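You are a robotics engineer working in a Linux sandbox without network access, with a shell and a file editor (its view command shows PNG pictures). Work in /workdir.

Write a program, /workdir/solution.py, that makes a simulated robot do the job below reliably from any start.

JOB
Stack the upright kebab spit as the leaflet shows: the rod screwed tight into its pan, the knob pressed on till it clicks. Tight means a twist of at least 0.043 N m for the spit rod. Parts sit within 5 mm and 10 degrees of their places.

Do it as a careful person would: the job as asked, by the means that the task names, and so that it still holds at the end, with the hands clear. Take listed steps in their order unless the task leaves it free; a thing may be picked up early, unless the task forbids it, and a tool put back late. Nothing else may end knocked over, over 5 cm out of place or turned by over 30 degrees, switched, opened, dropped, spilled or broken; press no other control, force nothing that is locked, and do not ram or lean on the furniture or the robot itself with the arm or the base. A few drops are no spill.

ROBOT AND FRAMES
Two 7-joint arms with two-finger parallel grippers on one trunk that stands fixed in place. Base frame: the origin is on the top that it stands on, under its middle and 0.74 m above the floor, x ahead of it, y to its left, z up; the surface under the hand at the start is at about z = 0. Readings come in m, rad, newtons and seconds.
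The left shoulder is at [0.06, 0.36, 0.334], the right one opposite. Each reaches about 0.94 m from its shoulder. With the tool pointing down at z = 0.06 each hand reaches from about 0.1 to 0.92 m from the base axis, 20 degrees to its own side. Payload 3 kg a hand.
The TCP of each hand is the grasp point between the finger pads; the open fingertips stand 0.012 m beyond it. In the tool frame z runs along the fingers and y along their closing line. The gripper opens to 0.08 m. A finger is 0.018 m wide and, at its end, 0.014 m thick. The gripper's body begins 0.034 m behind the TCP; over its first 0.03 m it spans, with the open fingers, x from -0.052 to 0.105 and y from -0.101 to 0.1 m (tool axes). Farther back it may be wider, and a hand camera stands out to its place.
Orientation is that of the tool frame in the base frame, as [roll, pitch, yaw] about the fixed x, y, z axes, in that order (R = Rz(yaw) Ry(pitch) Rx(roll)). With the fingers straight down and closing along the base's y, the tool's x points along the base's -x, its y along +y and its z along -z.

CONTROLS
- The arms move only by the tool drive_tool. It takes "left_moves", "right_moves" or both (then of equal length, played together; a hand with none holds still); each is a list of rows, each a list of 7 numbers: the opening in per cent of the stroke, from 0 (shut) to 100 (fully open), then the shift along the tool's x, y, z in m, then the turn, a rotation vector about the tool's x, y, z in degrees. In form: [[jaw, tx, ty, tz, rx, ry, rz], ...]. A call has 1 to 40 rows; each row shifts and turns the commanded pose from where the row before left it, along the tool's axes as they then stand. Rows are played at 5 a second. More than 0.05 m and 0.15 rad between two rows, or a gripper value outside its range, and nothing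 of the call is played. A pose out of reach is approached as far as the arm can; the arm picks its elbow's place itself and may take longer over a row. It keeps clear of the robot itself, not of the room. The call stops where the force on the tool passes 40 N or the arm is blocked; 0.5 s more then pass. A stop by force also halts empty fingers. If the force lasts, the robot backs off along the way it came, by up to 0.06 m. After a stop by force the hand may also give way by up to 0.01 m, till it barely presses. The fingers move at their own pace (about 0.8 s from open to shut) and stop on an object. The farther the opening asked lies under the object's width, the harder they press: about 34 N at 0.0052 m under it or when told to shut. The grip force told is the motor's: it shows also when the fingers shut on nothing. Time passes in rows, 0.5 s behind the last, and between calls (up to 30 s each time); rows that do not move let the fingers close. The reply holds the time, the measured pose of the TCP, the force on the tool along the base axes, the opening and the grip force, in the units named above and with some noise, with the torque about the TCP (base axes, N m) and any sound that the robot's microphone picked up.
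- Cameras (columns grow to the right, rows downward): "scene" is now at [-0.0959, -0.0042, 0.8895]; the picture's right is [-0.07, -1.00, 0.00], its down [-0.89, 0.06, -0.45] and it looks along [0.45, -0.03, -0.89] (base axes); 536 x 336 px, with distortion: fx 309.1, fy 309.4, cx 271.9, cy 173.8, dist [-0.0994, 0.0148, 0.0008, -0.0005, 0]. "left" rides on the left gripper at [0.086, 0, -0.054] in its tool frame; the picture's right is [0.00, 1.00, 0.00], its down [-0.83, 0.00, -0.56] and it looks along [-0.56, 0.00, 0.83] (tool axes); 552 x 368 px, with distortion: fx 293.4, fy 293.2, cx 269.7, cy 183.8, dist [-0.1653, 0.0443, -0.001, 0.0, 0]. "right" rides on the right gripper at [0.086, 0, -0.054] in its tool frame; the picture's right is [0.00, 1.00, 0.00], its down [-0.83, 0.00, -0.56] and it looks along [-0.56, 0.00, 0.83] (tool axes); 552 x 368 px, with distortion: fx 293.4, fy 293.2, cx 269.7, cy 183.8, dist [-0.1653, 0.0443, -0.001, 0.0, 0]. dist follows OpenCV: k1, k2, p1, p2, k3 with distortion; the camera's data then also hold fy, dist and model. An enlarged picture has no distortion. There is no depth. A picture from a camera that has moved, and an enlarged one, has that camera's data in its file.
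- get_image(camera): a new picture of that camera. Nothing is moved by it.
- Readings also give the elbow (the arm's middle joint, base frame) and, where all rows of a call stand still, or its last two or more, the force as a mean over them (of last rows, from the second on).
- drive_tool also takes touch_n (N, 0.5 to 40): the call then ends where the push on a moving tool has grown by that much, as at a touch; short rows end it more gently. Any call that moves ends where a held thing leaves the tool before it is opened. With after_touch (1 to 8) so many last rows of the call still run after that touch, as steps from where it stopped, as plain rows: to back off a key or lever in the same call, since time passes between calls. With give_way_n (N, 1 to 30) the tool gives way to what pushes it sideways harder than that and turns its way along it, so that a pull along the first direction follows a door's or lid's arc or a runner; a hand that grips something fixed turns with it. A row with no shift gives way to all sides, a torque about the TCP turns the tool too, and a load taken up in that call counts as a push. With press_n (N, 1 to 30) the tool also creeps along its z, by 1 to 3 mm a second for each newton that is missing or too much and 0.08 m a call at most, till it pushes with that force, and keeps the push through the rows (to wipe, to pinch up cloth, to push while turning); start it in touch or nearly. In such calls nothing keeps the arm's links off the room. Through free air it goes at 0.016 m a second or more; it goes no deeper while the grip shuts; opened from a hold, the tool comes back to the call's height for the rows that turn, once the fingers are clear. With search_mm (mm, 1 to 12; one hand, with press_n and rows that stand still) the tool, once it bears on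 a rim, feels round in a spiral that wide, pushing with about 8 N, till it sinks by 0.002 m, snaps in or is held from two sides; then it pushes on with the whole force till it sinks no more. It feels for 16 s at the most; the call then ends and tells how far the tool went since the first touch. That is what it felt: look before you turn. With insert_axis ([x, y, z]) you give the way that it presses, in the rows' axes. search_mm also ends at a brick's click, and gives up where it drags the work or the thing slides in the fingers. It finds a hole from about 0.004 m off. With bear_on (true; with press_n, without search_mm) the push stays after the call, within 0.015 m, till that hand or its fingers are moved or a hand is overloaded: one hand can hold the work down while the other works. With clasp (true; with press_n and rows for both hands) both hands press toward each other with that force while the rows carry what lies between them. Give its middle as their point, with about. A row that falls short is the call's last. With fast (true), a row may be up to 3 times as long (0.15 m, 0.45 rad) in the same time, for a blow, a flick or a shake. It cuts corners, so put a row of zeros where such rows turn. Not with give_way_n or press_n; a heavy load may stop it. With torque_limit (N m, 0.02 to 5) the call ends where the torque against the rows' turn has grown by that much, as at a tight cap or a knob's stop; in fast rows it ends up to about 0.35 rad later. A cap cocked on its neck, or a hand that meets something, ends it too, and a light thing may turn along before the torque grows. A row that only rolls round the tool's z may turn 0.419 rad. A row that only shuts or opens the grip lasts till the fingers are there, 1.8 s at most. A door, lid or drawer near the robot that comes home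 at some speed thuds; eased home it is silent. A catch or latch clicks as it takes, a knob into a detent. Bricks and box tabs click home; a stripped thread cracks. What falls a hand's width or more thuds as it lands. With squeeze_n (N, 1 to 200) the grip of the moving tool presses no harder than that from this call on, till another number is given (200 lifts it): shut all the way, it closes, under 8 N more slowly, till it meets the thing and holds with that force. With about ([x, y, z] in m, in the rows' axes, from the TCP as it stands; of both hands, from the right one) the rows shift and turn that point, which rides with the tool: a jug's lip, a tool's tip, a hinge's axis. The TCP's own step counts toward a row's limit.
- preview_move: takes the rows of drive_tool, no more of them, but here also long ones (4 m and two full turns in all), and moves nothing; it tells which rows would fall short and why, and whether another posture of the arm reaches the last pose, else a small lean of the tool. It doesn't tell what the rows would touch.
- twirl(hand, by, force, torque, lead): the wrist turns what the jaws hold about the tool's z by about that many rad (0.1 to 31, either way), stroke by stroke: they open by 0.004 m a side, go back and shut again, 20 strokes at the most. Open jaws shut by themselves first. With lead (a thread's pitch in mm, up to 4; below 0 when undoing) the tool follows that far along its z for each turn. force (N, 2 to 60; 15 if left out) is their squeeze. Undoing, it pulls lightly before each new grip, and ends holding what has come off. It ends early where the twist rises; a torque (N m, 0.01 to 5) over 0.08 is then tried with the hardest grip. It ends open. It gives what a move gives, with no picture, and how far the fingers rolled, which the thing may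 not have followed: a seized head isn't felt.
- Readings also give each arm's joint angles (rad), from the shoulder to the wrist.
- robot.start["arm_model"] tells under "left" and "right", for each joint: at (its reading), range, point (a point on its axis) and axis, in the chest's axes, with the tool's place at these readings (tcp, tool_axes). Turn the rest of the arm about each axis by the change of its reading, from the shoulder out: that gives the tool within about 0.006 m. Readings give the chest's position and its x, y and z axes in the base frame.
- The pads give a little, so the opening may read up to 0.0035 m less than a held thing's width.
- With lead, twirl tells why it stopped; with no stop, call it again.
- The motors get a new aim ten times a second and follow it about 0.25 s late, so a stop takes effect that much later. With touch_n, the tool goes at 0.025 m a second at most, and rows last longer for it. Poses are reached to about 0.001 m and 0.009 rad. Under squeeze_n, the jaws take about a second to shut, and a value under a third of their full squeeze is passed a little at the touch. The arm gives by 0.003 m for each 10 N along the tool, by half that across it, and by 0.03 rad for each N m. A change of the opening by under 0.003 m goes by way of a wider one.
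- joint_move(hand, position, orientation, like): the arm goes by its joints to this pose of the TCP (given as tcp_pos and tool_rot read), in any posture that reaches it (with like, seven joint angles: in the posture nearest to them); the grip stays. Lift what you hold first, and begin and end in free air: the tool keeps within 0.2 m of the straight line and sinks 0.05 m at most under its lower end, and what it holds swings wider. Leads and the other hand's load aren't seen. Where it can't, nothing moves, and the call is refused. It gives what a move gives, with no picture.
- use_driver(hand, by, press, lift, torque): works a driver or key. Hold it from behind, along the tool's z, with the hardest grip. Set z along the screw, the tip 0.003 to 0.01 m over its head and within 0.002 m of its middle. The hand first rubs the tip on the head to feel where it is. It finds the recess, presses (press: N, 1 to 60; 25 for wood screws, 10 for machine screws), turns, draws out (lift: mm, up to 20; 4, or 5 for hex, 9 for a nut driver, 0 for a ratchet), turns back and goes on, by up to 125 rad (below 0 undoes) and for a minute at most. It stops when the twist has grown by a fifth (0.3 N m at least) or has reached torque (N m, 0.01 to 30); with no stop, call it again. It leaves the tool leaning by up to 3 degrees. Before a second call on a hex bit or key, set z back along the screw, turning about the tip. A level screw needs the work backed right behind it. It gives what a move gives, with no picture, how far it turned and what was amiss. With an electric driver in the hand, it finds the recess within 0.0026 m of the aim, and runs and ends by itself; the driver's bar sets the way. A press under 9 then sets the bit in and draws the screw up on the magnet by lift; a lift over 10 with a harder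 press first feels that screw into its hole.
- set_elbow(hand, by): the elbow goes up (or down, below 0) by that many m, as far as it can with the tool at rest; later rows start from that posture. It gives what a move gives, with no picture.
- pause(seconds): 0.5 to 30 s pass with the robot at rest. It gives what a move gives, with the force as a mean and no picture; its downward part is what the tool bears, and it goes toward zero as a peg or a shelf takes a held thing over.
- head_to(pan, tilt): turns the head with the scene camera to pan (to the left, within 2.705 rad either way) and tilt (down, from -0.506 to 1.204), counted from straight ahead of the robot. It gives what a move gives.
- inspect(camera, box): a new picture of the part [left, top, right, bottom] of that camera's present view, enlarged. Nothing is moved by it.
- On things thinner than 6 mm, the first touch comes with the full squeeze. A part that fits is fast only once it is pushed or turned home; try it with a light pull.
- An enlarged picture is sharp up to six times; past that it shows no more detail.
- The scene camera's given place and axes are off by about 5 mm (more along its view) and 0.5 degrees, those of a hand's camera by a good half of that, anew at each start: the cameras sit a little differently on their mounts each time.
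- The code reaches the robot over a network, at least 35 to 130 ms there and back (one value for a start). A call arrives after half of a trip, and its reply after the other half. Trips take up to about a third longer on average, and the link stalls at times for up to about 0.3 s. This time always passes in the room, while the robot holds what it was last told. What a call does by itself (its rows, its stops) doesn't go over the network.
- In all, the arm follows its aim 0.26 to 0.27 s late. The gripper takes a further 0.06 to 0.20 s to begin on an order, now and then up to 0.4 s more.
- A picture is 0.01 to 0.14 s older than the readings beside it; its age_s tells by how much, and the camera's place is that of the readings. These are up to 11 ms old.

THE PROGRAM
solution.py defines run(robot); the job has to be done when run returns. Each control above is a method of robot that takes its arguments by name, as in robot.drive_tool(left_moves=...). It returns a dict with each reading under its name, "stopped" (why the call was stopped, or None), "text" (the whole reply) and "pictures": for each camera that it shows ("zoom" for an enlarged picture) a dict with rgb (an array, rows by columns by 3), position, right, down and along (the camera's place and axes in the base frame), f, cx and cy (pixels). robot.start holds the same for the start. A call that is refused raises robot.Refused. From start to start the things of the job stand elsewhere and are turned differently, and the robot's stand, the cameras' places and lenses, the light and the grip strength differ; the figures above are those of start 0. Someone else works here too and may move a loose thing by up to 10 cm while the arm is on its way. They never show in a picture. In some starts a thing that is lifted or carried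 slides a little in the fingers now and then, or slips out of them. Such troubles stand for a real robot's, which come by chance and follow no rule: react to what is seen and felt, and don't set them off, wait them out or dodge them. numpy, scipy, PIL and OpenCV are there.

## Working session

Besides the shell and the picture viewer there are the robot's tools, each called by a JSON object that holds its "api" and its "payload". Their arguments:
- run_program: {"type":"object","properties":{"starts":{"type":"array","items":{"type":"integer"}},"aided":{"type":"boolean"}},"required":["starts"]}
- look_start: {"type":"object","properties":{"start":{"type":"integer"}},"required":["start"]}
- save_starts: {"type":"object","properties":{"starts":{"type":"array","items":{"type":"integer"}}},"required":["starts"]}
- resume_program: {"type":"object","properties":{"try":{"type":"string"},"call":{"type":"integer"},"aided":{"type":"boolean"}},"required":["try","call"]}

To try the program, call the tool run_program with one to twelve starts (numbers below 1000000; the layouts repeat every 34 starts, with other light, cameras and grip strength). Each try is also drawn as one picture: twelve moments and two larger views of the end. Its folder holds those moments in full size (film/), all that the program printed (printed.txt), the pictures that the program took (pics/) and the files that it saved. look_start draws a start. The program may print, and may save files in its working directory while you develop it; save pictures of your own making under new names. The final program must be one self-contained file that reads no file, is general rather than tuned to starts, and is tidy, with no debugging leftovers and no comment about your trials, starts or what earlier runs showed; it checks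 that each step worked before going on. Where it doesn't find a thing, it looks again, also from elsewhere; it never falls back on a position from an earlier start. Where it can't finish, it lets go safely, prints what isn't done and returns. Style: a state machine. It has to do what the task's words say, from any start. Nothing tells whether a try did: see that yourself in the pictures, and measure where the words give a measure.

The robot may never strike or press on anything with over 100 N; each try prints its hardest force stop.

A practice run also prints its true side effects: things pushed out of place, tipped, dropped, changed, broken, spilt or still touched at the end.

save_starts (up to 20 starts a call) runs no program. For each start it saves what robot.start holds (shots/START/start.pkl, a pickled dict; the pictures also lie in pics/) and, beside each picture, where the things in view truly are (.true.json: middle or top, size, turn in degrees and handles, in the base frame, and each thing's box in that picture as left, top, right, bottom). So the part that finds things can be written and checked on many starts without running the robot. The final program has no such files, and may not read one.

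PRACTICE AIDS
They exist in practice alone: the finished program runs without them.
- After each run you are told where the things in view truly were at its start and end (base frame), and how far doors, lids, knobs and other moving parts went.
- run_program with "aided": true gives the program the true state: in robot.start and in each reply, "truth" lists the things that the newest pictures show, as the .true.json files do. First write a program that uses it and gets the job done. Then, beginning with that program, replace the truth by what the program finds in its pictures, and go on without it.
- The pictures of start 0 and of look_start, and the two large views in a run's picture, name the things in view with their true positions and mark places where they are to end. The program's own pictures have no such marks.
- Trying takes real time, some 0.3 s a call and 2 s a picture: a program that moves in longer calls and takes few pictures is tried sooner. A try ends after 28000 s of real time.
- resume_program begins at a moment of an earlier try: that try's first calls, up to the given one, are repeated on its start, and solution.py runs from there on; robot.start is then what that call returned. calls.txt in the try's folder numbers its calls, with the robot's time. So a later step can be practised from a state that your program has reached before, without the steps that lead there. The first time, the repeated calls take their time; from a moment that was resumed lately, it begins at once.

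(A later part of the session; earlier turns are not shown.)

{"api": "run_program", "payload": {"starts": [131,1051,1141,1140,1146,1096,1157,1149,1082,1091,64,1153], "aided": true}}

```text
start 131: the program ran to its end; ended at 865 s after 439 calls; force stops 0; side effects: none; picture: runs/061_start131/film.png
truly, at the start (base frame, m): spit drip pan middle [0.345, -0.051, 0.01], turned -95.0 degrees; onion slice middle [0.309, -0.337, 0.015], turned 174.0 degrees; kefta patty middle [0.117, 0.011, 0.009], turned -5.0 degrees; tomato slice middle [0.295, -0.225, 0.014], turned -103.0 degrees; kefta patty middle [0.166, 0.215, 0.009], turned -136.0 degrees; zucchini slice middle [0.159, -0.163, 0.007], turned -136.0 degrees; kefta patty middle [0.509, 0.315, 0.009], turned -74.0 degrees; lemon slice middle [0.397, -0.403, 0.006], turned -114.0 degrees; spit rod middle [0.382, 0.324, 0.075], turned -104.0 degrees; spit knob middle [0.359, 0.081, 0.015], turned -154.0 degrees; leaflet middle [0.619, -0.04, 0.133], turned -90.0 degrees; rod holder middle [0.382, 0.324, 0.02], turned -104.0 degrees; vegetable board middle [0.34, -0.27, 0.004], turned -90.0 degrees; meat board middle [0.37, 0.18, 0.004], turned -90.0 degrees
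truly, at the end (base frame, m): spit drip pan middle [0.346, -0.052, 0.01], turned -94.0 degrees; onion slice middle [0.345, -0.052, 0.027], turned 170.0 degrees; kefta patty middle [0.346, -0.052, 0.104], turned 174.0 degrees; tomato slice middle [0.345, -0.051, 0.058], turned -73.0 degrees; kefta patty middle [0.345, -0.051, 0.073], turned -156.0 degrees; zucchini slice middle [0.346, -0.052, 0.088], turned -126.0 degrees; kefta patty middle [0.345, -0.052, 0.043], turned -115.0 degrees; lemon slice middle [0.346, -0.052, 0.119], turned -75.0 degrees; spit rod middle [0.346, -0.052, 0.078], turned 87.0 degrees; spit knob middle [0.346, -0.052, 0.145], turned -157.0 degrees; window sash middle [0.217, 0.653, 0.775], turned to 0.0 degrees (shut 0.0, open 80.0); second left window handle middle [0.779, -0.465, 0.637], turned to 0.0 degrees (shut 0.0, open 90.0); second left window sash middle [0.853, -0.211, 0.775], turned to 0.0 degrees (shut 0.0, open 80.0)
truly, parts that move: window sash turns from 0 (shut) to 80 (open) degrees: 0 at the start, 0 to 0 on the way, 0 at the end; second left window handle turns from 0 (shut) to 90 (open) degrees: 0 at the start, 0 to 0 on the way, 0 at the end; second left window sash turns from 0 (shut) to 80 (open) degrees: 0 at the start, 0 to 0 on the way, 0 at the end
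rod: stopped in row 7 (right hand): the held thing left the tool; the commanded pose is now the measured one
rod: it is not on the spit
rod: it cannot be brought over the pan as it is held
patty: stopped in row 3 (left hand): the arm was blocked (arm near the robot's body); the commanded pose is no
The spit is stacked.

start 1051: the program ran to its end; ended at 656 s after 326 calls; force stops 0; side effects: none; picture: runs/061_start1051/film.png
truly, at the start (base frame, m): spit drip pan middle [0.242, -0.019, 0.01], turned 55.0 degrees; onion slice middle [0.502, -0.393, 0.007], turned -111.0 degrees; kefta patty middle [0.354, 0.214, 0.017], turned -112.0 degrees; tomato slice middle [0.448, -0.09, 0.006], turned -61.0 degrees; kefta patty middle [0.424, 0.084, 0.009], turned 20.0 degrees; zucchini slice middle [0.363, -0.241, 0.015], turned -22.0 degrees; kefta patty middle [0.524, 0.256, 0.013], turned -1.0 degrees; lemon slice middle [0.192, -0.333, 0.006], turned -60.0 degrees; spit rod middle [0.38, 0.322, 0.075], turned -116.0 degrees; spit knob middle [0.461, -0.017, 0.015], turned 131.0 degrees; leaflet middle [0.619, -0.04, 0.133], turned -90.0 degrees; rod holder middle [0.38, 0.322, 0.02], turned -116.0 degrees; meat board middle [0.365, 0.194, 0.004], turned -90.0 degrees; vegetable board middle [0.359, -0.317, 0.004], turned -78.0 degrees
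truly, at the end (base frame, m): spit drip pan middle [0.243, -0.019, 0.01], turned 55.0 degrees; onion slice middle [0.243, -0.018, 0.027], turned -41.0 degrees; kefta patty middle [0.243, -0.018, 0.073], turned -132.0 degrees; tomato slice middle [0.243, -0.019, 0.058], turned -21.0 degrees; kefta patty middle [0.244, -0.019, 0.043], turned 31.0 degrees; zucchini slice middle [0.242, -0.02, 0.088], turned -3.0 degrees; kefta patty middle [0.243, -0.02, 0.104], turned -58.0 degrees; lemon slice middle [0.243, -0.019, 0.119], turned -50.0 degrees; spit rod middle [0.243, -0.019, 0.078], turned -93.0 degrees; spit knob middle [0.243, -0.019, 0.145], turned 121.0 degrees; window sash middle [0.217, 0.653, 0.775], turned to 0.0 degrees (shut 0.0, open 80.0); second left window handle middle [0.779, -0.465, 0.637], turned to 0.0 degrees (shut 0.0, open 90.0); second left window sash middle [0.853, -0.211, 0.775], turned to 0.0 degrees (shut 0.0, open 80.0)
truly, parts that move: window sash turns from 0 (shut) to 80 (open) degrees: 0 at the start, 0 to 0 on the way, 0 at the end; second left window sash turns from 0 (shut) to 80 (open) degrees: 0 at the start, 0 to 0 on the way, 0 at the end; second left window handle turns from 0 (shut) to 90 (open) degrees: 0 at the start, 0 to 0 on the way, 0 at the end
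The spit is stacked.

start 1141: the program ran to its end; ended at 665 s after 321 calls; force stops 0; side effects: none; picture: runs/061_start1141/film.png
truly, at the start (base frame, m): spit drip pan middle [0.357, -0.024, 0.01], turned -91.0 degrees; onion slice middle [0.312, -0.301, 0.015], turned -67.0 degrees; kefta patty middle [0.557, 0.286, 0.009], turned 21.0 degrees; tomato slice middle [0.26, -0.196, 0.014], turned 33.0 degrees; kefta patty middle [0.231, 0.128, 0.017], turned -174.0 degrees; zucchini slice middle [0.541, -0.358, 0.007], turned -166.0 degrees; kefta patty middle [0.177, 0.22, 0.014], turned -160.0 degrees; lemon slice middle [0.449, -0.189, 0.011], turned -156.0 degrees; spit rod middle [0.3, 0.31, 0.075], turned -74.0 degrees; spit knob middle [0.496, -0.295, 0.015], turned -85.0 degrees; leaflet middle [0.625, -0.062, 0.133], turned -89.0 degrees; meat board middle [0.328, 0.171, 0.004], turned -82.0 degrees; rod holder middle [0.3, 0.31, 0.02], turned -74.0 degrees
truly, at the end (base frame, m): spit drip pan middle [0.357, -0.025, 0.01], turned -91.0 degrees; onion slice middle [0.356, -0.025, 0.027], turned -58.0 degrees; kefta patty middle [0.356, -0.025, 0.043], turned -57.0 degrees; tomato slice middle [0.358, -0.024, 0.058], turned 44.0 degrees; kefta patty middle [0.356, -0.024, 0.073], turned 155.0 degrees; zucchini slice middle [0.357, -0.024, 0.088], turned -126.0 degrees; kefta patty middle [0.358, -0.025, 0.104], turned -158.0 degrees; lemon slice middle [0.356, -0.024, 0.119], turned -129.0 degrees; spit rod middle [0.357, -0.025, 0.078], turned -130.0 degrees; spit knob middle [0.357, -0.025, 0.145], turned -45.0 degrees; window sash middle [0.217, 0.653, 0.775], turned to 0.0 degrees (shut 0.0, open 80.0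); second left window handle middle [0.779, -0.464, 0.637], turned to 0.0 degrees (shut 0.0, open 90.0); second left window sash middle [0.853, -0.211, 0.775], turned to 0.0 degrees (shut 0.0, open 80.0)
truly, parts that move: window sash turns from 0 (shut) to 80 (open) degrees: 0 at the start, 0 to 0 on the way, 0 at the end; second left window sash turns from 0 (shut) to 80 (open) degrees: 0 at the start, 0 to 0 on the way, 0 at the end; second left window handle turns from 0 (shut) to 90 (open) degrees: 0 at the start, 0 to 0 on the way, 0 at the end
The spit is stacked.

start 1140: the program ran to its end; ended at 709 s after 362 calls; force stops 0; side effects: none; picture: runs/061_start1140/film.png
truly, at the start (base frame, m): spit drip pan middle [0.3, 0.002, 0.01], turned -92.0 degrees; onion slice middle [0.323, -0.172, 0.014], turned -34.0 degrees; kefta patty middle [0.379, 0.181, 0.017], turned 128.0 degrees; tomato slice middle [0.093, -0.112, 0.006], turned -35.0 degrees; kefta patty middle [0.483, 0.332, 0.009], turned -109.0 degrees; zucchini slice middle [0.247, -0.324, 0.015], turned -89.0 degrees; kefta patty middle [0.134, 0.211, 0.009], turned 164.0 degrees; lemon slice middle [0.524, -0.302, 0.006], turned -106.0 degrees; spit rod middle [0.361, 0.317, 0.075], turned -83.0 degrees; spit knob middle [0.17, -0.044, 0.015], turned 58.0 degrees; leaflet middle [0.619, -0.04, 0.133], turned -90.0 degrees; rod holder middle [0.361, 0.317, 0.02], turned -83.0 degrees; meat board middle [0.364, 0.177, 0.004], turned -91.0 degrees
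truly, at the end (base frame, m): spit drip pan middle [0.3, 0.002, 0.01], turned -92.0 degrees; onion slice middle [0.3, 0.002, 0.027], turned -26.0 degrees; kefta patty middle [0.301, 0.001, 0.043], turned 137.0 degrees; tomato slice middle [0.299, 0.002, 0.058], turned 24.0 degrees; kefta patty middle [0.299, 0.002, 0.104], turned -169.0 degrees; zucchini slice middle [0.299, 0.002, 0.088], turned -49.0 degrees; kefta patty middle [0.299, 0.002, 0.073], turned 136.0 degrees; lemon slice middle [0.3, 0.003, 0.119], turned 34.0 degrees; spit rod middle [0.3, 0.002, 0.078], turned -79.0 degrees; spit knob middle [0.3, 0.002, 0.145], turned -95.0 degrees; window sash middle [0.217, 0.653, 0.775], turned to 0.0 degrees (shut 0.0, open 80.0); second left window handle middle [0.779, -0.464, 0.637], turned to 0.0 degrees (shut 0.0, open 90.0); second left window sash middle [0.853, -0.211, 0.775], turned to 0.0 degrees (shut 0.0, open 80.0)
truly, parts that move: window sash turns from 0 (shut) to 80 (open) degrees: 0 at the start, 0 to 0 on the way, 0 at the end; second left window sash turns from 0 (shut) to 80 (open) degrees: 0 at the start, 0 to 0 on the way, 0 at the end; second left window handle turns from 0 (shut) to 90 (open) degrees: 0 at the start, 0 to 0 on the way, 0 at the end
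knob: it is not where it seemed to be
The spit is stacked.

start 1146: the program ran to its end; ended at 697 s after 338 calls; force stops 0; side effects: none; picture: runs/061_start1146/film.png
truly, at the start (base frame, m): spit drip pan middle [0.283, 0.041, 0.01], turned -93.0 degrees; onion slice middle [0.468, -0.336, 0.007], turned -9.0 degrees; kefta patty middle [0.424, 0.423, 0.009], turned 15.0 degrees; tomato slice middle [0.126, -0.064, 0.006], turned -169.0 degrees; kefta patty middle [0.253, 0.268, 0.017], turned -169.0 degrees; zucchini slice middle [0.309, -0.355, 0.007], turned -58.0 degrees; kefta patty middle [0.542, 0.286, 0.009], turned 161.0 degrees; lemon slice middle [0.108, -0.237, 0.006], turned 125.0 degrees; spit rod middle [0.313, 0.348, 0.075], turned -94.0 degrees; spit knob middle [0.438, -0.201, 0.015], turned -4.0 degrees; leaflet middle [0.569, 0.01, 0.133], turned -90.0 degrees; rod holder middle [0.313, 0.348, 0.02], turned -94.0 degrees; meat board middle [0.285, 0.224, 0.004], turned -98.0 degrees
truly, at the end (base frame, m): spit drip pan middle [0.283, 0.042, 0.01], turned -93.0 degrees; onion slice middle [0.282, 0.04, 0.027], turned 88.0 degrees; kefta patty middle [0.283, 0.042, 0.073], turned -2.0 degrees; tomato slice middle [0.283, 0.041, 0.058], turned -163.0 degrees; kefta patty middle [0.282, 0.042, 0.104], turned 141.0 degrees; zucchini slice middle [0.284, 0.041, 0.088], turned -38.0 degrees; kefta patty middle [0.282, 0.041, 0.043], turned 17.0 degrees; lemon slice middle [0.283, 0.043, 0.119], turned 39.0 degrees; spit rod middle [0.283, 0.042, 0.078], turned -121.0 degrees; spit knob middle [0.283, 0.042, 0.145], turned -5.0 degrees; second left window handle middle [0.729, -0.414, 0.637], turned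 to 0.0 degrees (shut 0.0, open 90.0); second left window sash middle [0.803, -0.161, 0.775], turned to 0.0 degrees (shut 0.0, open 80.0)
truly, parts that move: second left window sash turns from 0 (shut) to 80 (open) degrees: 0 at the start, 0 to 0 on the way, 0 at the end; second left window handle turns from 0 (shut) to 90 (open) degrees: 0 at the start, 0 to 0 on the way, 0 at the end
The spit is stacked.

start 1096: the program ran to its end; ended at 659 s after 322 calls; force stops 0; side effects: none; picture: runs/061_start1096/film.png
truly, at the start (base frame, m): spit drip pan middle [0.275, -0.016, 0.01], turned 127.0 degrees; onion slice middle [0.171, -0.189, 0.007], turned -73.0 degrees; kefta patty middle [0.195, 0.214, 0.009], turned -175.0 degrees; tomato slice middle [0.298, -0.325, 0.014], turned 93.0 degrees; kefta patty middle [0.284, 0.442, 0.009], turned -96.0 degrees; zucchini slice middle [0.512, -0.382, 0.007], turned 90.0 degrees; kefta patty middle [0.537, 0.306, 0.009], turned 130.0 degrees; lemon slice middle [0.461, 0.014, 0.006], turned -167.0 degrees; spit rod middle [0.278, 0.285, 0.075], turned -82.0 degrees; spit knob middle [0.483, -0.111, 0.015], turned 151.0 degrees; leaflet middle [0.624, -0.003, 0.133], turned -90.0 degrees; rod holder middle [0.278, 0.285, 0.02], turned -82.0 degrees; meat board middle [0.37, 0.18, 0.004], turned -90.0 degrees
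truly, at the end (base frame, m): spit drip pan middle [0.275, -0.016, 0.01], turned 127.0 degrees; onion slice middle [0.275, -0.016, 0.027], turned -53.0 degrees; kefta patty middle [0.275, -0.014, 0.073], turned 145.0 degrees; tomato slice middle [0.275, -0.015, 0.058], turned 113.0 degrees; kefta patty middle [0.275, -0.017, 0.043], turned -56.0 degrees; zucchini slice middle [0.274, -0.015, 0.088], turned 159.0 degrees; kefta patty middle [0.275, -0.015, 0.104], turned 69.0 degrees; lemon slice middle [0.275, -0.016, 0.119], turned 173.0 degrees; spit rod middle [0.275, -0.016, 0.078], turned -151.0 degrees; spit knob middle [0.275, -0.016, 0.145], turned -59.0 degrees; window sash middle [0.217, 0.653, 0.775], turned to 0.0 degrees (shut 0.0, open 80.0); second left window handle middle [0.779, -0.465, 0.637], turned to 0.0 degrees (shut 0.0, open 90.0); second left window sash middle [0.853, -0.211, 0.775], turned to 0.0 degrees (shut 0.0, open 80.0)
truly, parts that move: window sash turns from 0 (shut) to 80 (open) degrees: 0 at the start, 0 to 0 on the way, 0 at the end; second left window sash turns from 0 (shut) to 80 (open) degrees: 0 at the start, 0 to 0 on the way, 0 at the end; second left window handle turns from 0 (shut) to 90 (open) degrees: 0 at the start, 0 to 0 on the way, 0 at the end
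The spit is stacked.

start 1157: the program ran to its end; ended at 605 s after 313 calls; force stops 0; side effects: none; picture: runs/061_start1157/film.png
truly, at the start (base frame, m): spit drip pan middle [0.339, -0.057, 0.01], turned -3.0 degrees; onion slice middle [0.564, -0.319, 0.007], turned 138.0 degrees; kefta patty middle [0.485, 0.246, 0.015], turned -14.0 degrees; tomato slice middle [0.177, -0.061, 0.006], turned 176.0 degrees; kefta patty middle [0.258, 0.136, 0.017], turned 178.0 degrees; zucchini slice middle [0.376, -0.277, 0.015], turned -94.0 degrees; kefta patty middle [0.12, 0.13, 0.009], turned 23.0 degrees; lemon slice middle [0.477, -0.198, 0.006], turned 92.0 degrees; spit rod middle [0.43, 0.334, 0.075], turned -80.0 degrees; spit knob middle [0.476, 0.019, 0.015], turned 57.0 degrees; leaflet middle [0.619, -0.04, 0.133], turned -90.0 degrees; rod holder middle [0.43, 0.334, 0.02], turned -80.0 degrees; meat board middle [0.37, 0.18, 0.004], turned -90.0 degrees
truly, at the end (base frame, m): spit drip pan middle [0.338, -0.056, 0.01], turned -3.0 degrees; onion slice middle [0.337, -0.057, 0.027], turned -111.0 degrees; kefta patty middle [0.338, -0.056, 0.073], turned 5.0 degrees; tomato slice middle [0.338, -0.056, 0.058], turned 156.0 degrees; kefta patty middle [0.338, -0.056, 0.043], turned 158.0 degrees; zucchini slice middle [0.339, -0.057, 0.088], turned -95.0 degrees; kefta patty middle [0.338, -0.056, 0.104], turned -37.0 degrees; lemon slice middle [0.338, -0.055, 0.119], turned 122.0 degrees; spit rod middle [0.338, -0.056, 0.078], turned -159.0 degrees; spit knob middle [0.338, -0.056, 0.145], turned 56.0 degrees; window sash middle [0.217, 0.653, 0.775], turned to 0.0 degrees (shut 0.0, open 80.0); second left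 window handle middle [0.779, -0.464, 0.637], turned to 0.0 degrees (shut 0.0, open 90.0); second left window sash middle [0.853, -0.211, 0.775], turned to 0.0 degrees (shut 0.0, open 80.0)
truly, parts that move: window sash turns from 0 (shut) to 80 (open) degrees: 0 at the start, 0 to 0 on the way, 0 at the end; second left window sash turns from 0 (shut) to 80 (open) degrees: 0 at the start, 0 to 0 on the way, 0 at the end; second left window handle turns from 0 (shut) to 90 (open) degrees: 0 at the start, 0 to 0 on the way, 0 at the end
The spit is stacked.

start 1149: the program ran to its end; ended at 765 s after 390 calls; force stops 0; side effects: none; picture: runs/061_start1149/film.png
truly, at the start (base frame, m): spit drip pan middle [0.173, 0.169, 0.01], turned 136.0 degrees; onion slice middle [0.466, -0.176, 0.012], turned 29.0 degrees; tomato slice middle [0.157, -0.005, 0.006], turned 69.0 degrees; kefta patty middle [0.548, 0.458, 0.009], turned -91.0 degrees; zucchini slice middle [0.177, -0.148, 0.007], turned 174.0 degrees; kefta patty middle [0.396, 0.38, 0.017], turned -29.0 degrees; lemon slice middle [0.406, -0.007, 0.014], turned 56.0 degrees; spit rod middle [0.365, 0.512, 0.075], turned -92.0 degrees; spit knob middle [0.431, 0.063, 0.015], turned -16.0 degrees; leaflet middle [0.623, 0.147, 0.133], turned -91.0 degrees; rod holder middle [0.365, 0.512, 0.02], turned -92.0 degrees; meat board middle [0.37, 0.38, 0.004], turned -90.0 degrees; vegetable board middle [0.355, -0.105, 0.004], turned -90.0 degrees
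truly, at the end (base frame, m): spit drip pan middle [0.173, 0.17, 0.01], turned 136.0 degrees; onion slice middle [0.173, 0.169, 0.027], turned 10.0 degrees; kefta patty middle [0.172, 0.171, 0.104], turned 64.0 degrees; tomato slice middle [0.172, 0.17, 0.058], turned 12.0 degrees; kefta patty middle [0.173, 0.171, 0.073], turned 33.0 degrees; zucchini slice middle [0.174, 0.17, 0.088], turned -157.0 degrees; kefta patty middle [0.171, 0.169, 0.043], turned -10.0 degrees; lemon slice middle [0.172, 0.17, 0.119], turned 77.0 degrees; spit rod middle [0.173, 0.17, 0.078], turned 27.0 degrees; spit knob middle [0.173, 0.17, 0.145], turned 53.0 degrees; second left window handle middle [0.779, -0.264, 0.637], turned to 0.0 degrees (shut 0.0, open 90.0)
truly, parts that move: second left window sash turns from 0 (shut) to 80 (open) degrees: 0 at the start, 0 to 0 on the way, 0 at the end; second left window handle turns from 0 (shut) to 90 (open) degrees: 0 at the start, 0 to 0 on the way, 0 at the end
The spit is stacked.

start 1082: the program ran to its end; ended at 1161 s after 608 calls; force stops 0; side effects: none; picture: runs/061_start1082/film.png
truly, at the start (base frame, m): spit drip pan middle [0.382, -0.018, 0.01], turned -110.0 degrees; onion slice middle [0.247, -0.404, 0.007], turned -104.0 degrees; kefta patty middle [0.506, 0.282, 0.009], turned 5.0 degrees; tomato slice middle [0.169, -0.049, 0.006], turned -137.0 degrees; kefta patty middle [0.239, 0.305, 0.009], turned 137.0 degrees; zucchini slice middle [0.167, -0.182, 0.007], turned -54.0 degrees; kefta patty middle [0.323, 0.42, 0.009], turned 32.0 degrees; lemon slice middle [0.3, -0.273, 0.014], turned 80.0 degrees; spit rod middle [0.397, 0.288, 0.075], turned -82.0 degrees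; spit knob middle [0.483, -0.22, 0.015], turned -80.0 degrees; leaflet middle [0.628, -0.036, 0.133], turned -90.0 degrees; rod holder middle [0.397, 0.288, 0.02], turned -82.0 degrees; meat board middle [0.37, 0.18, 0.004], turned -90.0 degrees
truly, at the end (base frame, m): spit drip pan middle [0.381, -0.018, 0.01], turned -110.0 degrees; onion slice middle [0.382, -0.018, 0.027], turned 140.0 degrees; kefta patty middle [0.382, -0.018, 0.104], turned -24.0 degrees; tomato slice middle [0.381, -0.017, 0.058], turned -127.0 degrees; kefta patty middle [0.382, -0.017, 0.043], turned 126.0 degrees; zucchini slice middle [0.381, -0.018, 0.088], turned -23.0 degrees; kefta patty middle [0.381, -0.018, 0.073], turned 141.0 degrees; lemon slice middle [0.38, -0.018, 0.119], turned 120.0 degrees; spit knob middle [0.381, -0.018, 0.145], turned -90.0 degrees; window sash middle [0.217, 0.653, 0.775], turned to 0.0 degrees (shut 0.0, open 80.0); second left window handle middle [0.779, -0.464, 0.637], turned to 0.0 degrees (shut 0.0, open 90.0); second left window sash middle [0.853, -0.211, 0.775], turned to 0.0 degrees (shut 0.0, open 80.0)
truly, parts that move: second left window handle turns from 0 (shut) to 90 (open) degrees: 0 at the start, 0 to 0 on the way, 0 at the end; window sash turns from 0 (shut) to 80 (open) degrees: 0 at the start, 0 to 0 on the way, 0 at the end; second left window sash turns from 0 (shut) to 80 (open) degrees: 0 at the start, 0 to 0 on the way, 0 at the end
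onion: stopped (left hand): the held thing left the tool; the commanded pose is now the measured one
onion: it is not on the spit
onion: it is not where it seemed to be
onion: it is not where it seemed to be
onion: the fingers do not get down to it
onion: it is not where it seemed to be
onion: it is not where it seemed to be
onion: it is not where it seemed to be
The spit is stacked.

start 1091: the program ran to its end; ended at 661 s after 329 calls; force stops 0; side effects: none; picture: runs/061_start1091/film.png
truly, at the start (base frame, m): spit drip pan middle [0.248, 0.053, 0.01], turned 170.0 degrees; onion slice middle [0.326, -0.103, 0.013], turned 12.0 degrees; kefta patty middle [0.439, 0.239, 0.017], turned 174.0 degrees; tomato slice middle [0.231, -0.13, 0.012], turned 41.0 degrees; kefta patty middle [0.623, 0.281, 0.009], turned -73.0 degrees; zucchini slice middle [0.268, -0.35, 0.007], turned -105.0 degrees; kefta patty middle [0.432, -0.038, 0.009], turned -113.0 degrees; lemon slice middle [0.437, 0.069, 0.006], turned 32.0 degrees; spit rod middle [0.289, 0.388, 0.075], turned -94.0 degrees; spit knob middle [0.207, -0.242, 0.015], turned 71.0 degrees; leaflet middle [0.623, -0.009, 0.133], turned -89.0 degrees; rod holder middle [0.289, 0.388, 0.02], turned -94.0 degrees; meat board middle [0.37, 0.23, 0.004], turned -90.0 degrees; vegetable board middle [0.34, -0.205, 0.004], turned -88.0 degrees
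truly, at the end (base frame, m): spit drip pan middle [0.246, 0.053, 0.01], turned 170.0 degrees; onion slice middle [0.246, 0.053, 0.027], turned 2.0 degrees; kefta patty middle [0.246, 0.054, 0.073], turned 132.0 degrees; tomato slice middle [0.246, 0.052, 0.058], turned 66.0 degrees; kefta patty middle [0.246, 0.053, 0.104], turned 128.0 degrees; zucchini slice middle [0.247, 0.053, 0.088], turned -85.0 degrees; kefta patty middle [0.246, 0.052, 0.043], turned -91.0 degrees; lemon slice middle [0.246, 0.052, 0.119], turned 12.0 degrees; spit knob middle [0.246, 0.053, 0.145], turned 100.0 degrees; second left window handle middle [0.779, -0.414, 0.637], turned to 0.0 degrees (shut 0.0, open 90.0); window sash middle [0.217, 0.703, 0.775], turned to 0.0 degrees (shut 0.0, open 80.0)
truly, parts that move: window sash turns from 0 (shut) to 80 (open) degrees: 0 at the start, 0 to 0 on the way, 0 at the end; second left window sash turns from 0 (shut) to 80 (open) degrees: 0 at the start, 0 to 0 on the way, 0 at the end; second left window handle turns from 0 (shut) to 90 (open) degrees: 0 at the start, 0 to 0 on the way, 0 at the end
The spit is stacked.

start 64: the program ran to its end; ended at 717 s after 379 calls; force stops 0; side effects: none; picture: runs/061_start64/film.png
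truly, at the start (base frame, m): spit drip pan middle [0.297, -0.008, 0.01], turned -85.0 degrees; onion slice middle [0.289, -0.199, 0.015], turned -75.0 degrees; kefta patty middle [0.099, 0.156, 0.014], turned -63.0 degrees; tomato slice middle [0.148, -0.128, 0.006], turned 83.0 degrees; kefta patty middle [0.228, 0.329, 0.009], turned 29.0 degrees; zucchini slice middle [0.06, -0.136, 0.007], turned 156.0 degrees; kefta patty middle [0.527, 0.309, 0.009], turned -156.0 degrees; lemon slice middle [0.414, -0.218, 0.011], turned -175.0 degrees; spit rod middle [0.357, 0.335, 0.075], turned -91.0 degrees; spit knob middle [0.119, -0.008, 0.015], turned 134.0 degrees; leaflet middle [0.569, 0.01, 0.133], turned -89.0 degrees; rod holder middle [0.357, 0.335, 0.02], turned -91.0 degrees; meat board middle [0.223, 0.201, 0.004], turned -102.0 degrees
truly, at the end (base frame, m): spit drip pan middle [0.296, -0.008, 0.01], turned -85.0 degrees; onion slice middle [0.296, -0.008, 0.027], turned -43.0 degrees; kefta patty middle [0.297, -0.008, 0.073], turned 149.0 degrees; tomato slice middle [0.297, -0.007, 0.058], turned 93.0 degrees; kefta patty middle [0.297, -0.008, 0.043], turned 105.0 degrees; zucchini slice middle [0.296, -0.008, 0.088], turned -104.0 degrees; kefta patty middle [0.296, -0.008, 0.104], turned 133.0 degrees; lemon slice middle [0.296, -0.009, 0.119], turned -143.0 degrees; spit rod middle [0.296, -0.008, 0.078], turned -129.0 degrees; spit knob middle [0.296, -0.008, 0.145], turned 134.0 degrees; second left window handle middle [0.729, -0.414, 0.637], turned to 0.0 degrees (shut 0.0, open 90.0); second left window sash middle [0.803, -0.161, 0.775], turned to 0.0 degrees (shut 0.0, open 80.0)
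truly, parts that move: second left window sash turns from 0 (shut) to 80 (open) degrees: 0 at the start, 0 to 0 on the way, 0 at the end; second left window handle turns from 0 (shut) to 90 (open) degrees: 0 at the start, 0 to 0 on the way, 0 at the end
zucchini: joint_move was refused: it found no way there; nothing moved
The spit is stacked.

start 1153: the program ran to its end; ended at 654 s after 339 calls; force stops 0; side effects: none; picture: runs/061_start1153/film.png
truly, at the start (base frame, m): spit drip pan middle [0.242, -0.019, 0.01], turned 55.0 degrees; onion slice middle [0.502, -0.393, 0.007], turned -111.0 degrees; kefta patty middle [0.354, 0.214, 0.017], turned -112.0 degrees; tomato slice middle [0.448, -0.09, 0.006], turned -61.0 degrees; kefta patty middle [0.424, 0.084, 0.009], turned 20.0 degrees; zucchini slice middle [0.363, -0.241, 0.015], turned -22.0 degrees; kefta patty middle [0.524, 0.256, 0.013], turned -1.0 degrees; lemon slice middle [0.192, -0.333, 0.006], turned -60.0 degrees; spit rod middle [0.38, 0.322, 0.075], turned -116.0 degrees; spit knob middle [0.461, -0.017, 0.015], turned 131.0 degrees; leaflet middle [0.619, -0.04, 0.133], turned -90.0 degrees; rod holder middle [0.38, 0.322, 0.02], turned -116.0 degrees; meat board middle [0.365, 0.194, 0.004], turned -90.0 degrees
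truly, at the end (base frame, m): spit drip pan middle [0.241, -0.019, 0.01], turned 55.0 degrees; onion slice middle [0.242, -0.019, 0.027], turned -31.0 degrees; kefta patty middle [0.241, -0.019, 0.073], turned -113.0 degrees; tomato slice middle [0.241, -0.019, 0.058], turned -32.0 degrees; kefta patty middle [0.241, -0.019, 0.043], turned 31.0 degrees; zucchini slice middle [0.241, -0.019, 0.088], turned 7.0 degrees; kefta patty middle [0.24, -0.019, 0.104], turned -60.0 degrees; lemon slice middle [0.24, -0.019, 0.119], turned -109.0 degrees; spit rod middle [0.241, -0.019, 0.078], turned -96.0 degrees; spit knob middle [0.241, -0.019, 0.145], turned 122.0 degrees; window sash middle [0.217, 0.653, 0.775], turned to 0.0 degrees (shut 0.0, open 80.0); second left window handle middle [0.779, -0.465, 0.637], turned to 0.0 degrees (shut 0.0, open 90.0); second left window sash middle [0.853, -0.211, 0.775], turned to 0.0 degrees (shut 0.0, open 80.0)
truly, parts that move: window sash turns from 0 (shut) to 80 (open) degrees: 0 at the start, 0 to 0 on the way, 0 at the end; second left window sash turns from 0 (shut) to 80 (open) degrees: 0 at the start, 0 to 0 on the way, 0 at the end; second left window handle turns from 0 (shut) to 90 (open) degrees: 0 at the start, 0 to 0 on the way, 0 at the end
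The spit is stacked.
```

```bash
cd /workdir && ls && wc -l src/*.py && cat build.sh
```

```text
__pycache__
brief.py
build.sh
dev_col.py
dev_drop.py
dev_force.py
dev_grip.py
dev_hinge.py
dev_log.py
dev_mast.py
dev_relay.py
dev_rod.py
dev_slip.py
dev_stub.py
dev_survey.py
ds.py
ex1.py
ex10.py
ex11.py
ex2.py
ex3.py
ex4.py
ex5.py
ex6.py
ex7.py
ex8.py
ex9.py
exlib.py
layouts.pkl
mont.py
offjob.py
pics
rodlib.py
runs
shapefit.py
shots
solution.py
src
start0
sub.py
t1.py
t10.py
t11.py
t12.py
t13.py
t14.py
t15.py
t16.py
t17.py
t18.py
t19.py
t2.py
t20.py
t21.py
t22.py
t23.py
t24.py
t25.py
t26.py
t27.py
t28.py
t29.py
t3.py
t30.py
t31.py
t32.py
t33.py
t34.py
t35.py
t36.py
t37.py
t38.py
t39.py
t4.py
t40.py
t41.py
t42.py
t43.py
t44.py
t45.py
t46.py
t47.py
t48.py
t49.py
t5.py
t50.py
t51.py
t52.py
t53.py
t54.py
t55.py
t56.py
t57.py
t58.py
t59.py
t6.py
t60.py
t61.py
t62.py
t63.py
t64.py
t65.py
t66.py
t67.py
t68.py
t69.py
t7.py
t70.py
t71.py
t72.py
t73.py
t74.py
t75.py
t76.py
t77.py
t78.py
t79.py
t8.py
t80.py
t81.py
t82.py
tmp
  157 src/a_head.py
   88 src/b_view.py
  260 src/c_plan.py
  108 src/d_see.py
  269 src/d_shape.py
   99 src/e_arm.py
  697 src/f_job.py
 1678 total
#!/bin/bash
# usage: build.sh [extra files...]
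cd /workdir && cat src/[a-f]_*.py "$@" > solution.py && python3 -m py_compile solution.py && wc -l solution.py
```

```bash
cd /workdir && cat src/a_*.py src/b_*.py
```

```text
"""Stack the kebab spit: screw the rod into its pan, thread the slices on it, click the knob on."""
import contextlib
import itertools
import math
import re
from dataclasses import dataclass

import cv2
import numpy as np
from scipy.ndimage import gaussian_filter1d, uniform_filter1d
from scipy.optimize import least_squares
from scipy.spatial.transform import Rotation

UP = np.array([0.0, 0.0, 1.0])

# The leaflet's steps after the pan, and each thing's radius and height.
STEPS = ("rod", "onion", "patty", "tomato", "patty", "zucchini", "patty", "lemon", "knob")
SHAPES = {"onion": (0.028, 0.014), "patty": (0.028, 0.018), "tomato": (0.027, 0.012), "zucchini": (0.024, 0.013),
          "lemon": (0.025, 0.012), "knob": (0.013, 0.03), "rod": (0.004, 0.138), "pan": (0.088, 0.02),
          "holder": (0.036, 0.04)}
SLICES = ("onion", "patty", "tomato", "zucchini", "lemon")
BOARD_TOP = 0.008
HUB_TOP = 0.02
ROD_FOOT_IN_HOLDER, ROD_FOOT_LOOSE, ROD_FOOT_TIGHT = 0.006, 0.015, 0.009
SPIT_SHOULDER = 0.13
SPIT_TOP = ROD_FOOT_TIGHT + SHAPES["rod"][1]
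KNOB_FOOT_HOME = 0.13


class Retry(Exception):
    """A step did not work. The state machine goes on from the state given, or else from its recovery."""

    def __init__(self, reason, state=None):
        super().__init__(reason)
        self.state = state


# ---------------------------------------------------------------- geometry

def turn(axis, angle):
    """Rotation matrices about x, y or z for an array of angles."""
    angle = np.asarray(angle, float)
    i = "xyz".index(axis)
    j, k = (i + 1) % 3, (i + 2) % 3
    m = np.zeros(angle.shape + (3, 3))
    m[..., i, i] = 1
    m[..., j, j] = m[..., k, k] = np.cos(angle)
    m[..., k, j] = np.sin(angle)
    m[..., j, k] = -np.sin(angle)
    return m


def apply(m, v):
    return np.einsum("...ij,...j->...i", m, v)


def transposed(m):
    return np.swapaxes(m, -1, -2)


def unit(v):
    return v / (np.linalg.norm(v, axis=-1, keepdims=True) + 1e-12)


def angle_between(a, b):
    return math.acos(float(np.clip(unit(a) @ unit(b), -1, 1)))


def swing(a, b):
    """The smallest rotation that takes direction a to direction b."""
    return Rotation.from_rotvec(unit(np.cross(a, b)) * angle_between(a, b)).as_matrix()


def pointing_down(yaw, lean=0.0):
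    """Tool rotation with the hand camera looking towards yaw and the fingers leaning that way too."""
    return turn("z", yaw) @ np.diag([-1.0, 1.0, -1.0]) @ turn("y", -np.asarray(lean))


@dataclass(eq=False)
class Part:
    """A thing: its middle and its axes, of which z runs from its foot to its top."""
    kind: str
    centre: np.ndarray
    frame: np.ndarray

    @classmethod
    def standing(cls, kind, place, foot=0.0, yaw=0.0):
        return cls(kind, np.array([place[0], place[1], foot + SHAPES[kind][1] / 2]), turn("z", yaw))

    @property
    def axis(self):
        return self.frame[:, 2]

    @property
    def radius(self):
        return SHAPES[self.kind][0]

    @property
    def height(self):
        return SHAPES[self.kind][1]

    @property
    def fallen(self):
        return bool(self.axis[2] < 0.5)

    @property
    def fallen_rod(self):
        return self.kind == "rod" and self.fallen

    @property
    def standing_rod(self):
        return self.kind == "rod" and not self.fallen

    @property
    def heading(self):
        """The direction that the top leans to, seen from above."""
        return math.atan2(self.axis[1], self.axis[0])

    def at(self, height):
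        """The point on the axis that far above the foot."""
        return self.centre + self.axis * (height - self.height / 2)

    def abreast(self, point):
        """The point on the axis that is nearest to this one."""
        return self.centre + self.axis * ((point - self.centre) @ self.axis)

    def place(self, points):
        """Where points lie that are given in the thing's own axes, from the middle of its foot."""
        return self.at(0) + points @ self.frame.T

    def distance(self, other):
        """How far the other thing is, seen from above."""
        return math.dist(self.centre[:2], other.centre[:2])

    def moved(self, change):
        return Part(self.kind, self.centre + change[:3], Rotation.from_rotvec(change[3:6]).as_matrix() @ self.frame)

    def swung(self, pivot, axis):
        """The thing turned about the pivot till it has that axis."""
        spin = swing(self.axis, axis)
        return Part(self.kind, pivot + spin @ (self.centre - pivot), spin @ self.frame)

    def into(self, position, rotation):
        return Part(self.kind, rotation.T @ (self.centre - position), rotation.T @ self.frame)

    def out_of(self, position, rotation):
        return Part(self.kind, position + rotation @ self.centre, rotation @ self.frame)

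    def post(self):
        """An upright cylinder (x, y, radius, top) round the thing."""
        level = math.hypot(*self.axis[:2])
        return (*self.centre[:2], self.radius + level * self.height / 2,
                self.centre[2] + abs(self.axis[2]) * self.height / 2 + level * self.radius)

    def balls(self):
        count = math.ceil(self.height / max(self.radius, 0.012))
        return [(*self.at(self.height * (i + 0.5) / count), self.radius + 0.003) for i in range(count)]


# ---------------------------------------------------------------- pictures

# The range of hue (degrees) and of saturation that each kind of surface shows, in log colour ratios.
PAINTS = {"onion": (-100, -10, 0.05, 2), "onion skin": (-60, -12, 0.28, 2),
          "tomato": (6, 40, 0.42, 3), "tomato skin": (2, 45, 0.76, 3),
          "zucchini": (78, 175, 0.07, 3), "zucchini skin": (108, 175, 0.25, 3),
          "lemon": (68, 97, 0.1, 3), "lemon skin": (68, 95, 0.6, 3),
          "patty": (9, 30, 0.22, 0.72), "knob": (28, 47, 0.2, 0.7), "holder": (46, 64, 0.16, 0.6),
          "table": (-165, -115, 0.1, 0.6)}
# The most saturation and lightness that each kind of grey surface shows.
GREYS = {"pan": (0.1, 95), "paper": (0.1, 300), "rod": (0.2, 300)}
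SRGB_OFFSET = 14


def within(value, low, high, softness):
    return np.clip(np.minimum(value - low, high - value) / softness + 0.5, 0, 1)


def stands_out(middle, left, right):
    """How clearly a grey value is lighter than those on both its sides, from 0 to 1."""
    return np.clip((middle - np.maximum(left, right)) / (0.3 * middle + 1), 0, 1)


def paint(kind, colours):
    """How well white-balanced colours suit that kind of surface, from 0 to 1."""
    red, green = np.moveaxis(-np.diff(np.log(colours + 5)), -1, 0)
    saturation = np.hypot(red, green)
    if kind in GREYS:
        most, lightest = GREYS[kind]
        return within(saturation, -1, most, 0.4 * most) * within(colours.max(-1), -99, lightest, 20)
    hue_low, hue_high, low, high = PAINTS[kind]
    return within(np.degrees(np.arctan2(green, red)), hue_low, hue_high, 4) * within(saturation, low, high, 0.05)


def white_balance(picture):
    """The gains that turn a picture's light surfaces, which are mostly white or grey, neutral."""
    colours = picture["rgb"].reshape(-1, 3).astype(np.float32)
    logs = np.log(colours[(colours.min(1) > np.median(colours)) & (colours.max(1) < 250)] + SRGB_OFFSET)
    tints = logs - logs.mean(1, keepdims=True)
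    cast = np.median(tints, 0)
    for _ in range(3):
        cast = np.median(tints[np.linalg.norm(tints - cast, axis=1) < 0.12], 0)
    return np.exp(-cast)


class View:
    """A picture and the camera that took it; for a hand camera also the tool's pose and the mount's error."""

    def __init__(self, picture, gains, tool=None, mount_error=np.zeros(6)):
        self.picture, self.gains, self.tool = picture, gains, tool
        balanced = np.maximum((picture["rgb"].astype(np.float32) + SRGB_OFFSET) * gains - SRGB_OFFSET, 0)
        self.image = cv2.GaussianBlur(balanced, (0, 0), 0.7)
        self.size = np.array(self.image.shape[1::-1])
        self.focus = np.array([picture["f"], picture.get("fy", picture["f"])])
        self.centre = np.array([picture["cx"], picture["cy"]])
        self.dist = picture.get("dist")
        self.mount(mount_error)

    def mount(self, error):
        """Places the camera, with its mount shifted and turned by the error in the tool's axes."""
        self.mount_error = error
        frame = np.eye(3) if self.tool is None else self.tool[1]
        self.position = self.picture["position"] + frame @ error[:3]
        self.axes = Rotation.from_rotvec(frame @ error[3:]).apply([self.picture[k] for k in ("right", "down", "along")])

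    def project(self, points):
        local = (points - self.position) @ self.axes.T
        flat = local[..., :2] / np.maximum(local[..., 2:], 1e-3)
        if self.dist is not None:
            k1, k2, p1, p2, k3 = self.dist
            x, y = np.moveaxis(flat, -1, 0)
            r = np.minimum(x * x + y * y, 2.0)
            gain = 1 + r * (k1 + r * (k2 + r * k3))
            flat = np.stack([x * gain + 2 * p1 * x * y + p2 * (r + 2 * x * x),
                             y * gain + 2 * p2 * x * y + p1 * (r + 2 * y * y)], -1)
        return flat * self.focus + self.centre

    def inside(self, pixels):
        return ((pixels >= 0) & (pixels <= self.size - 1)).all(-1)

    def metres_per_pixel(self, point):
        return float((point - self.position) @ self.axes[2]) / self.focus[0]

    def sample(self, pixels):
        """The colours at a two-dimensional array of pixels."""
        return cv2.remap(self.image, pixels.astype(np.float32), None, cv2.INTER_LINEAR, borderMode=cv2.BORDER_REPLICATE)
```

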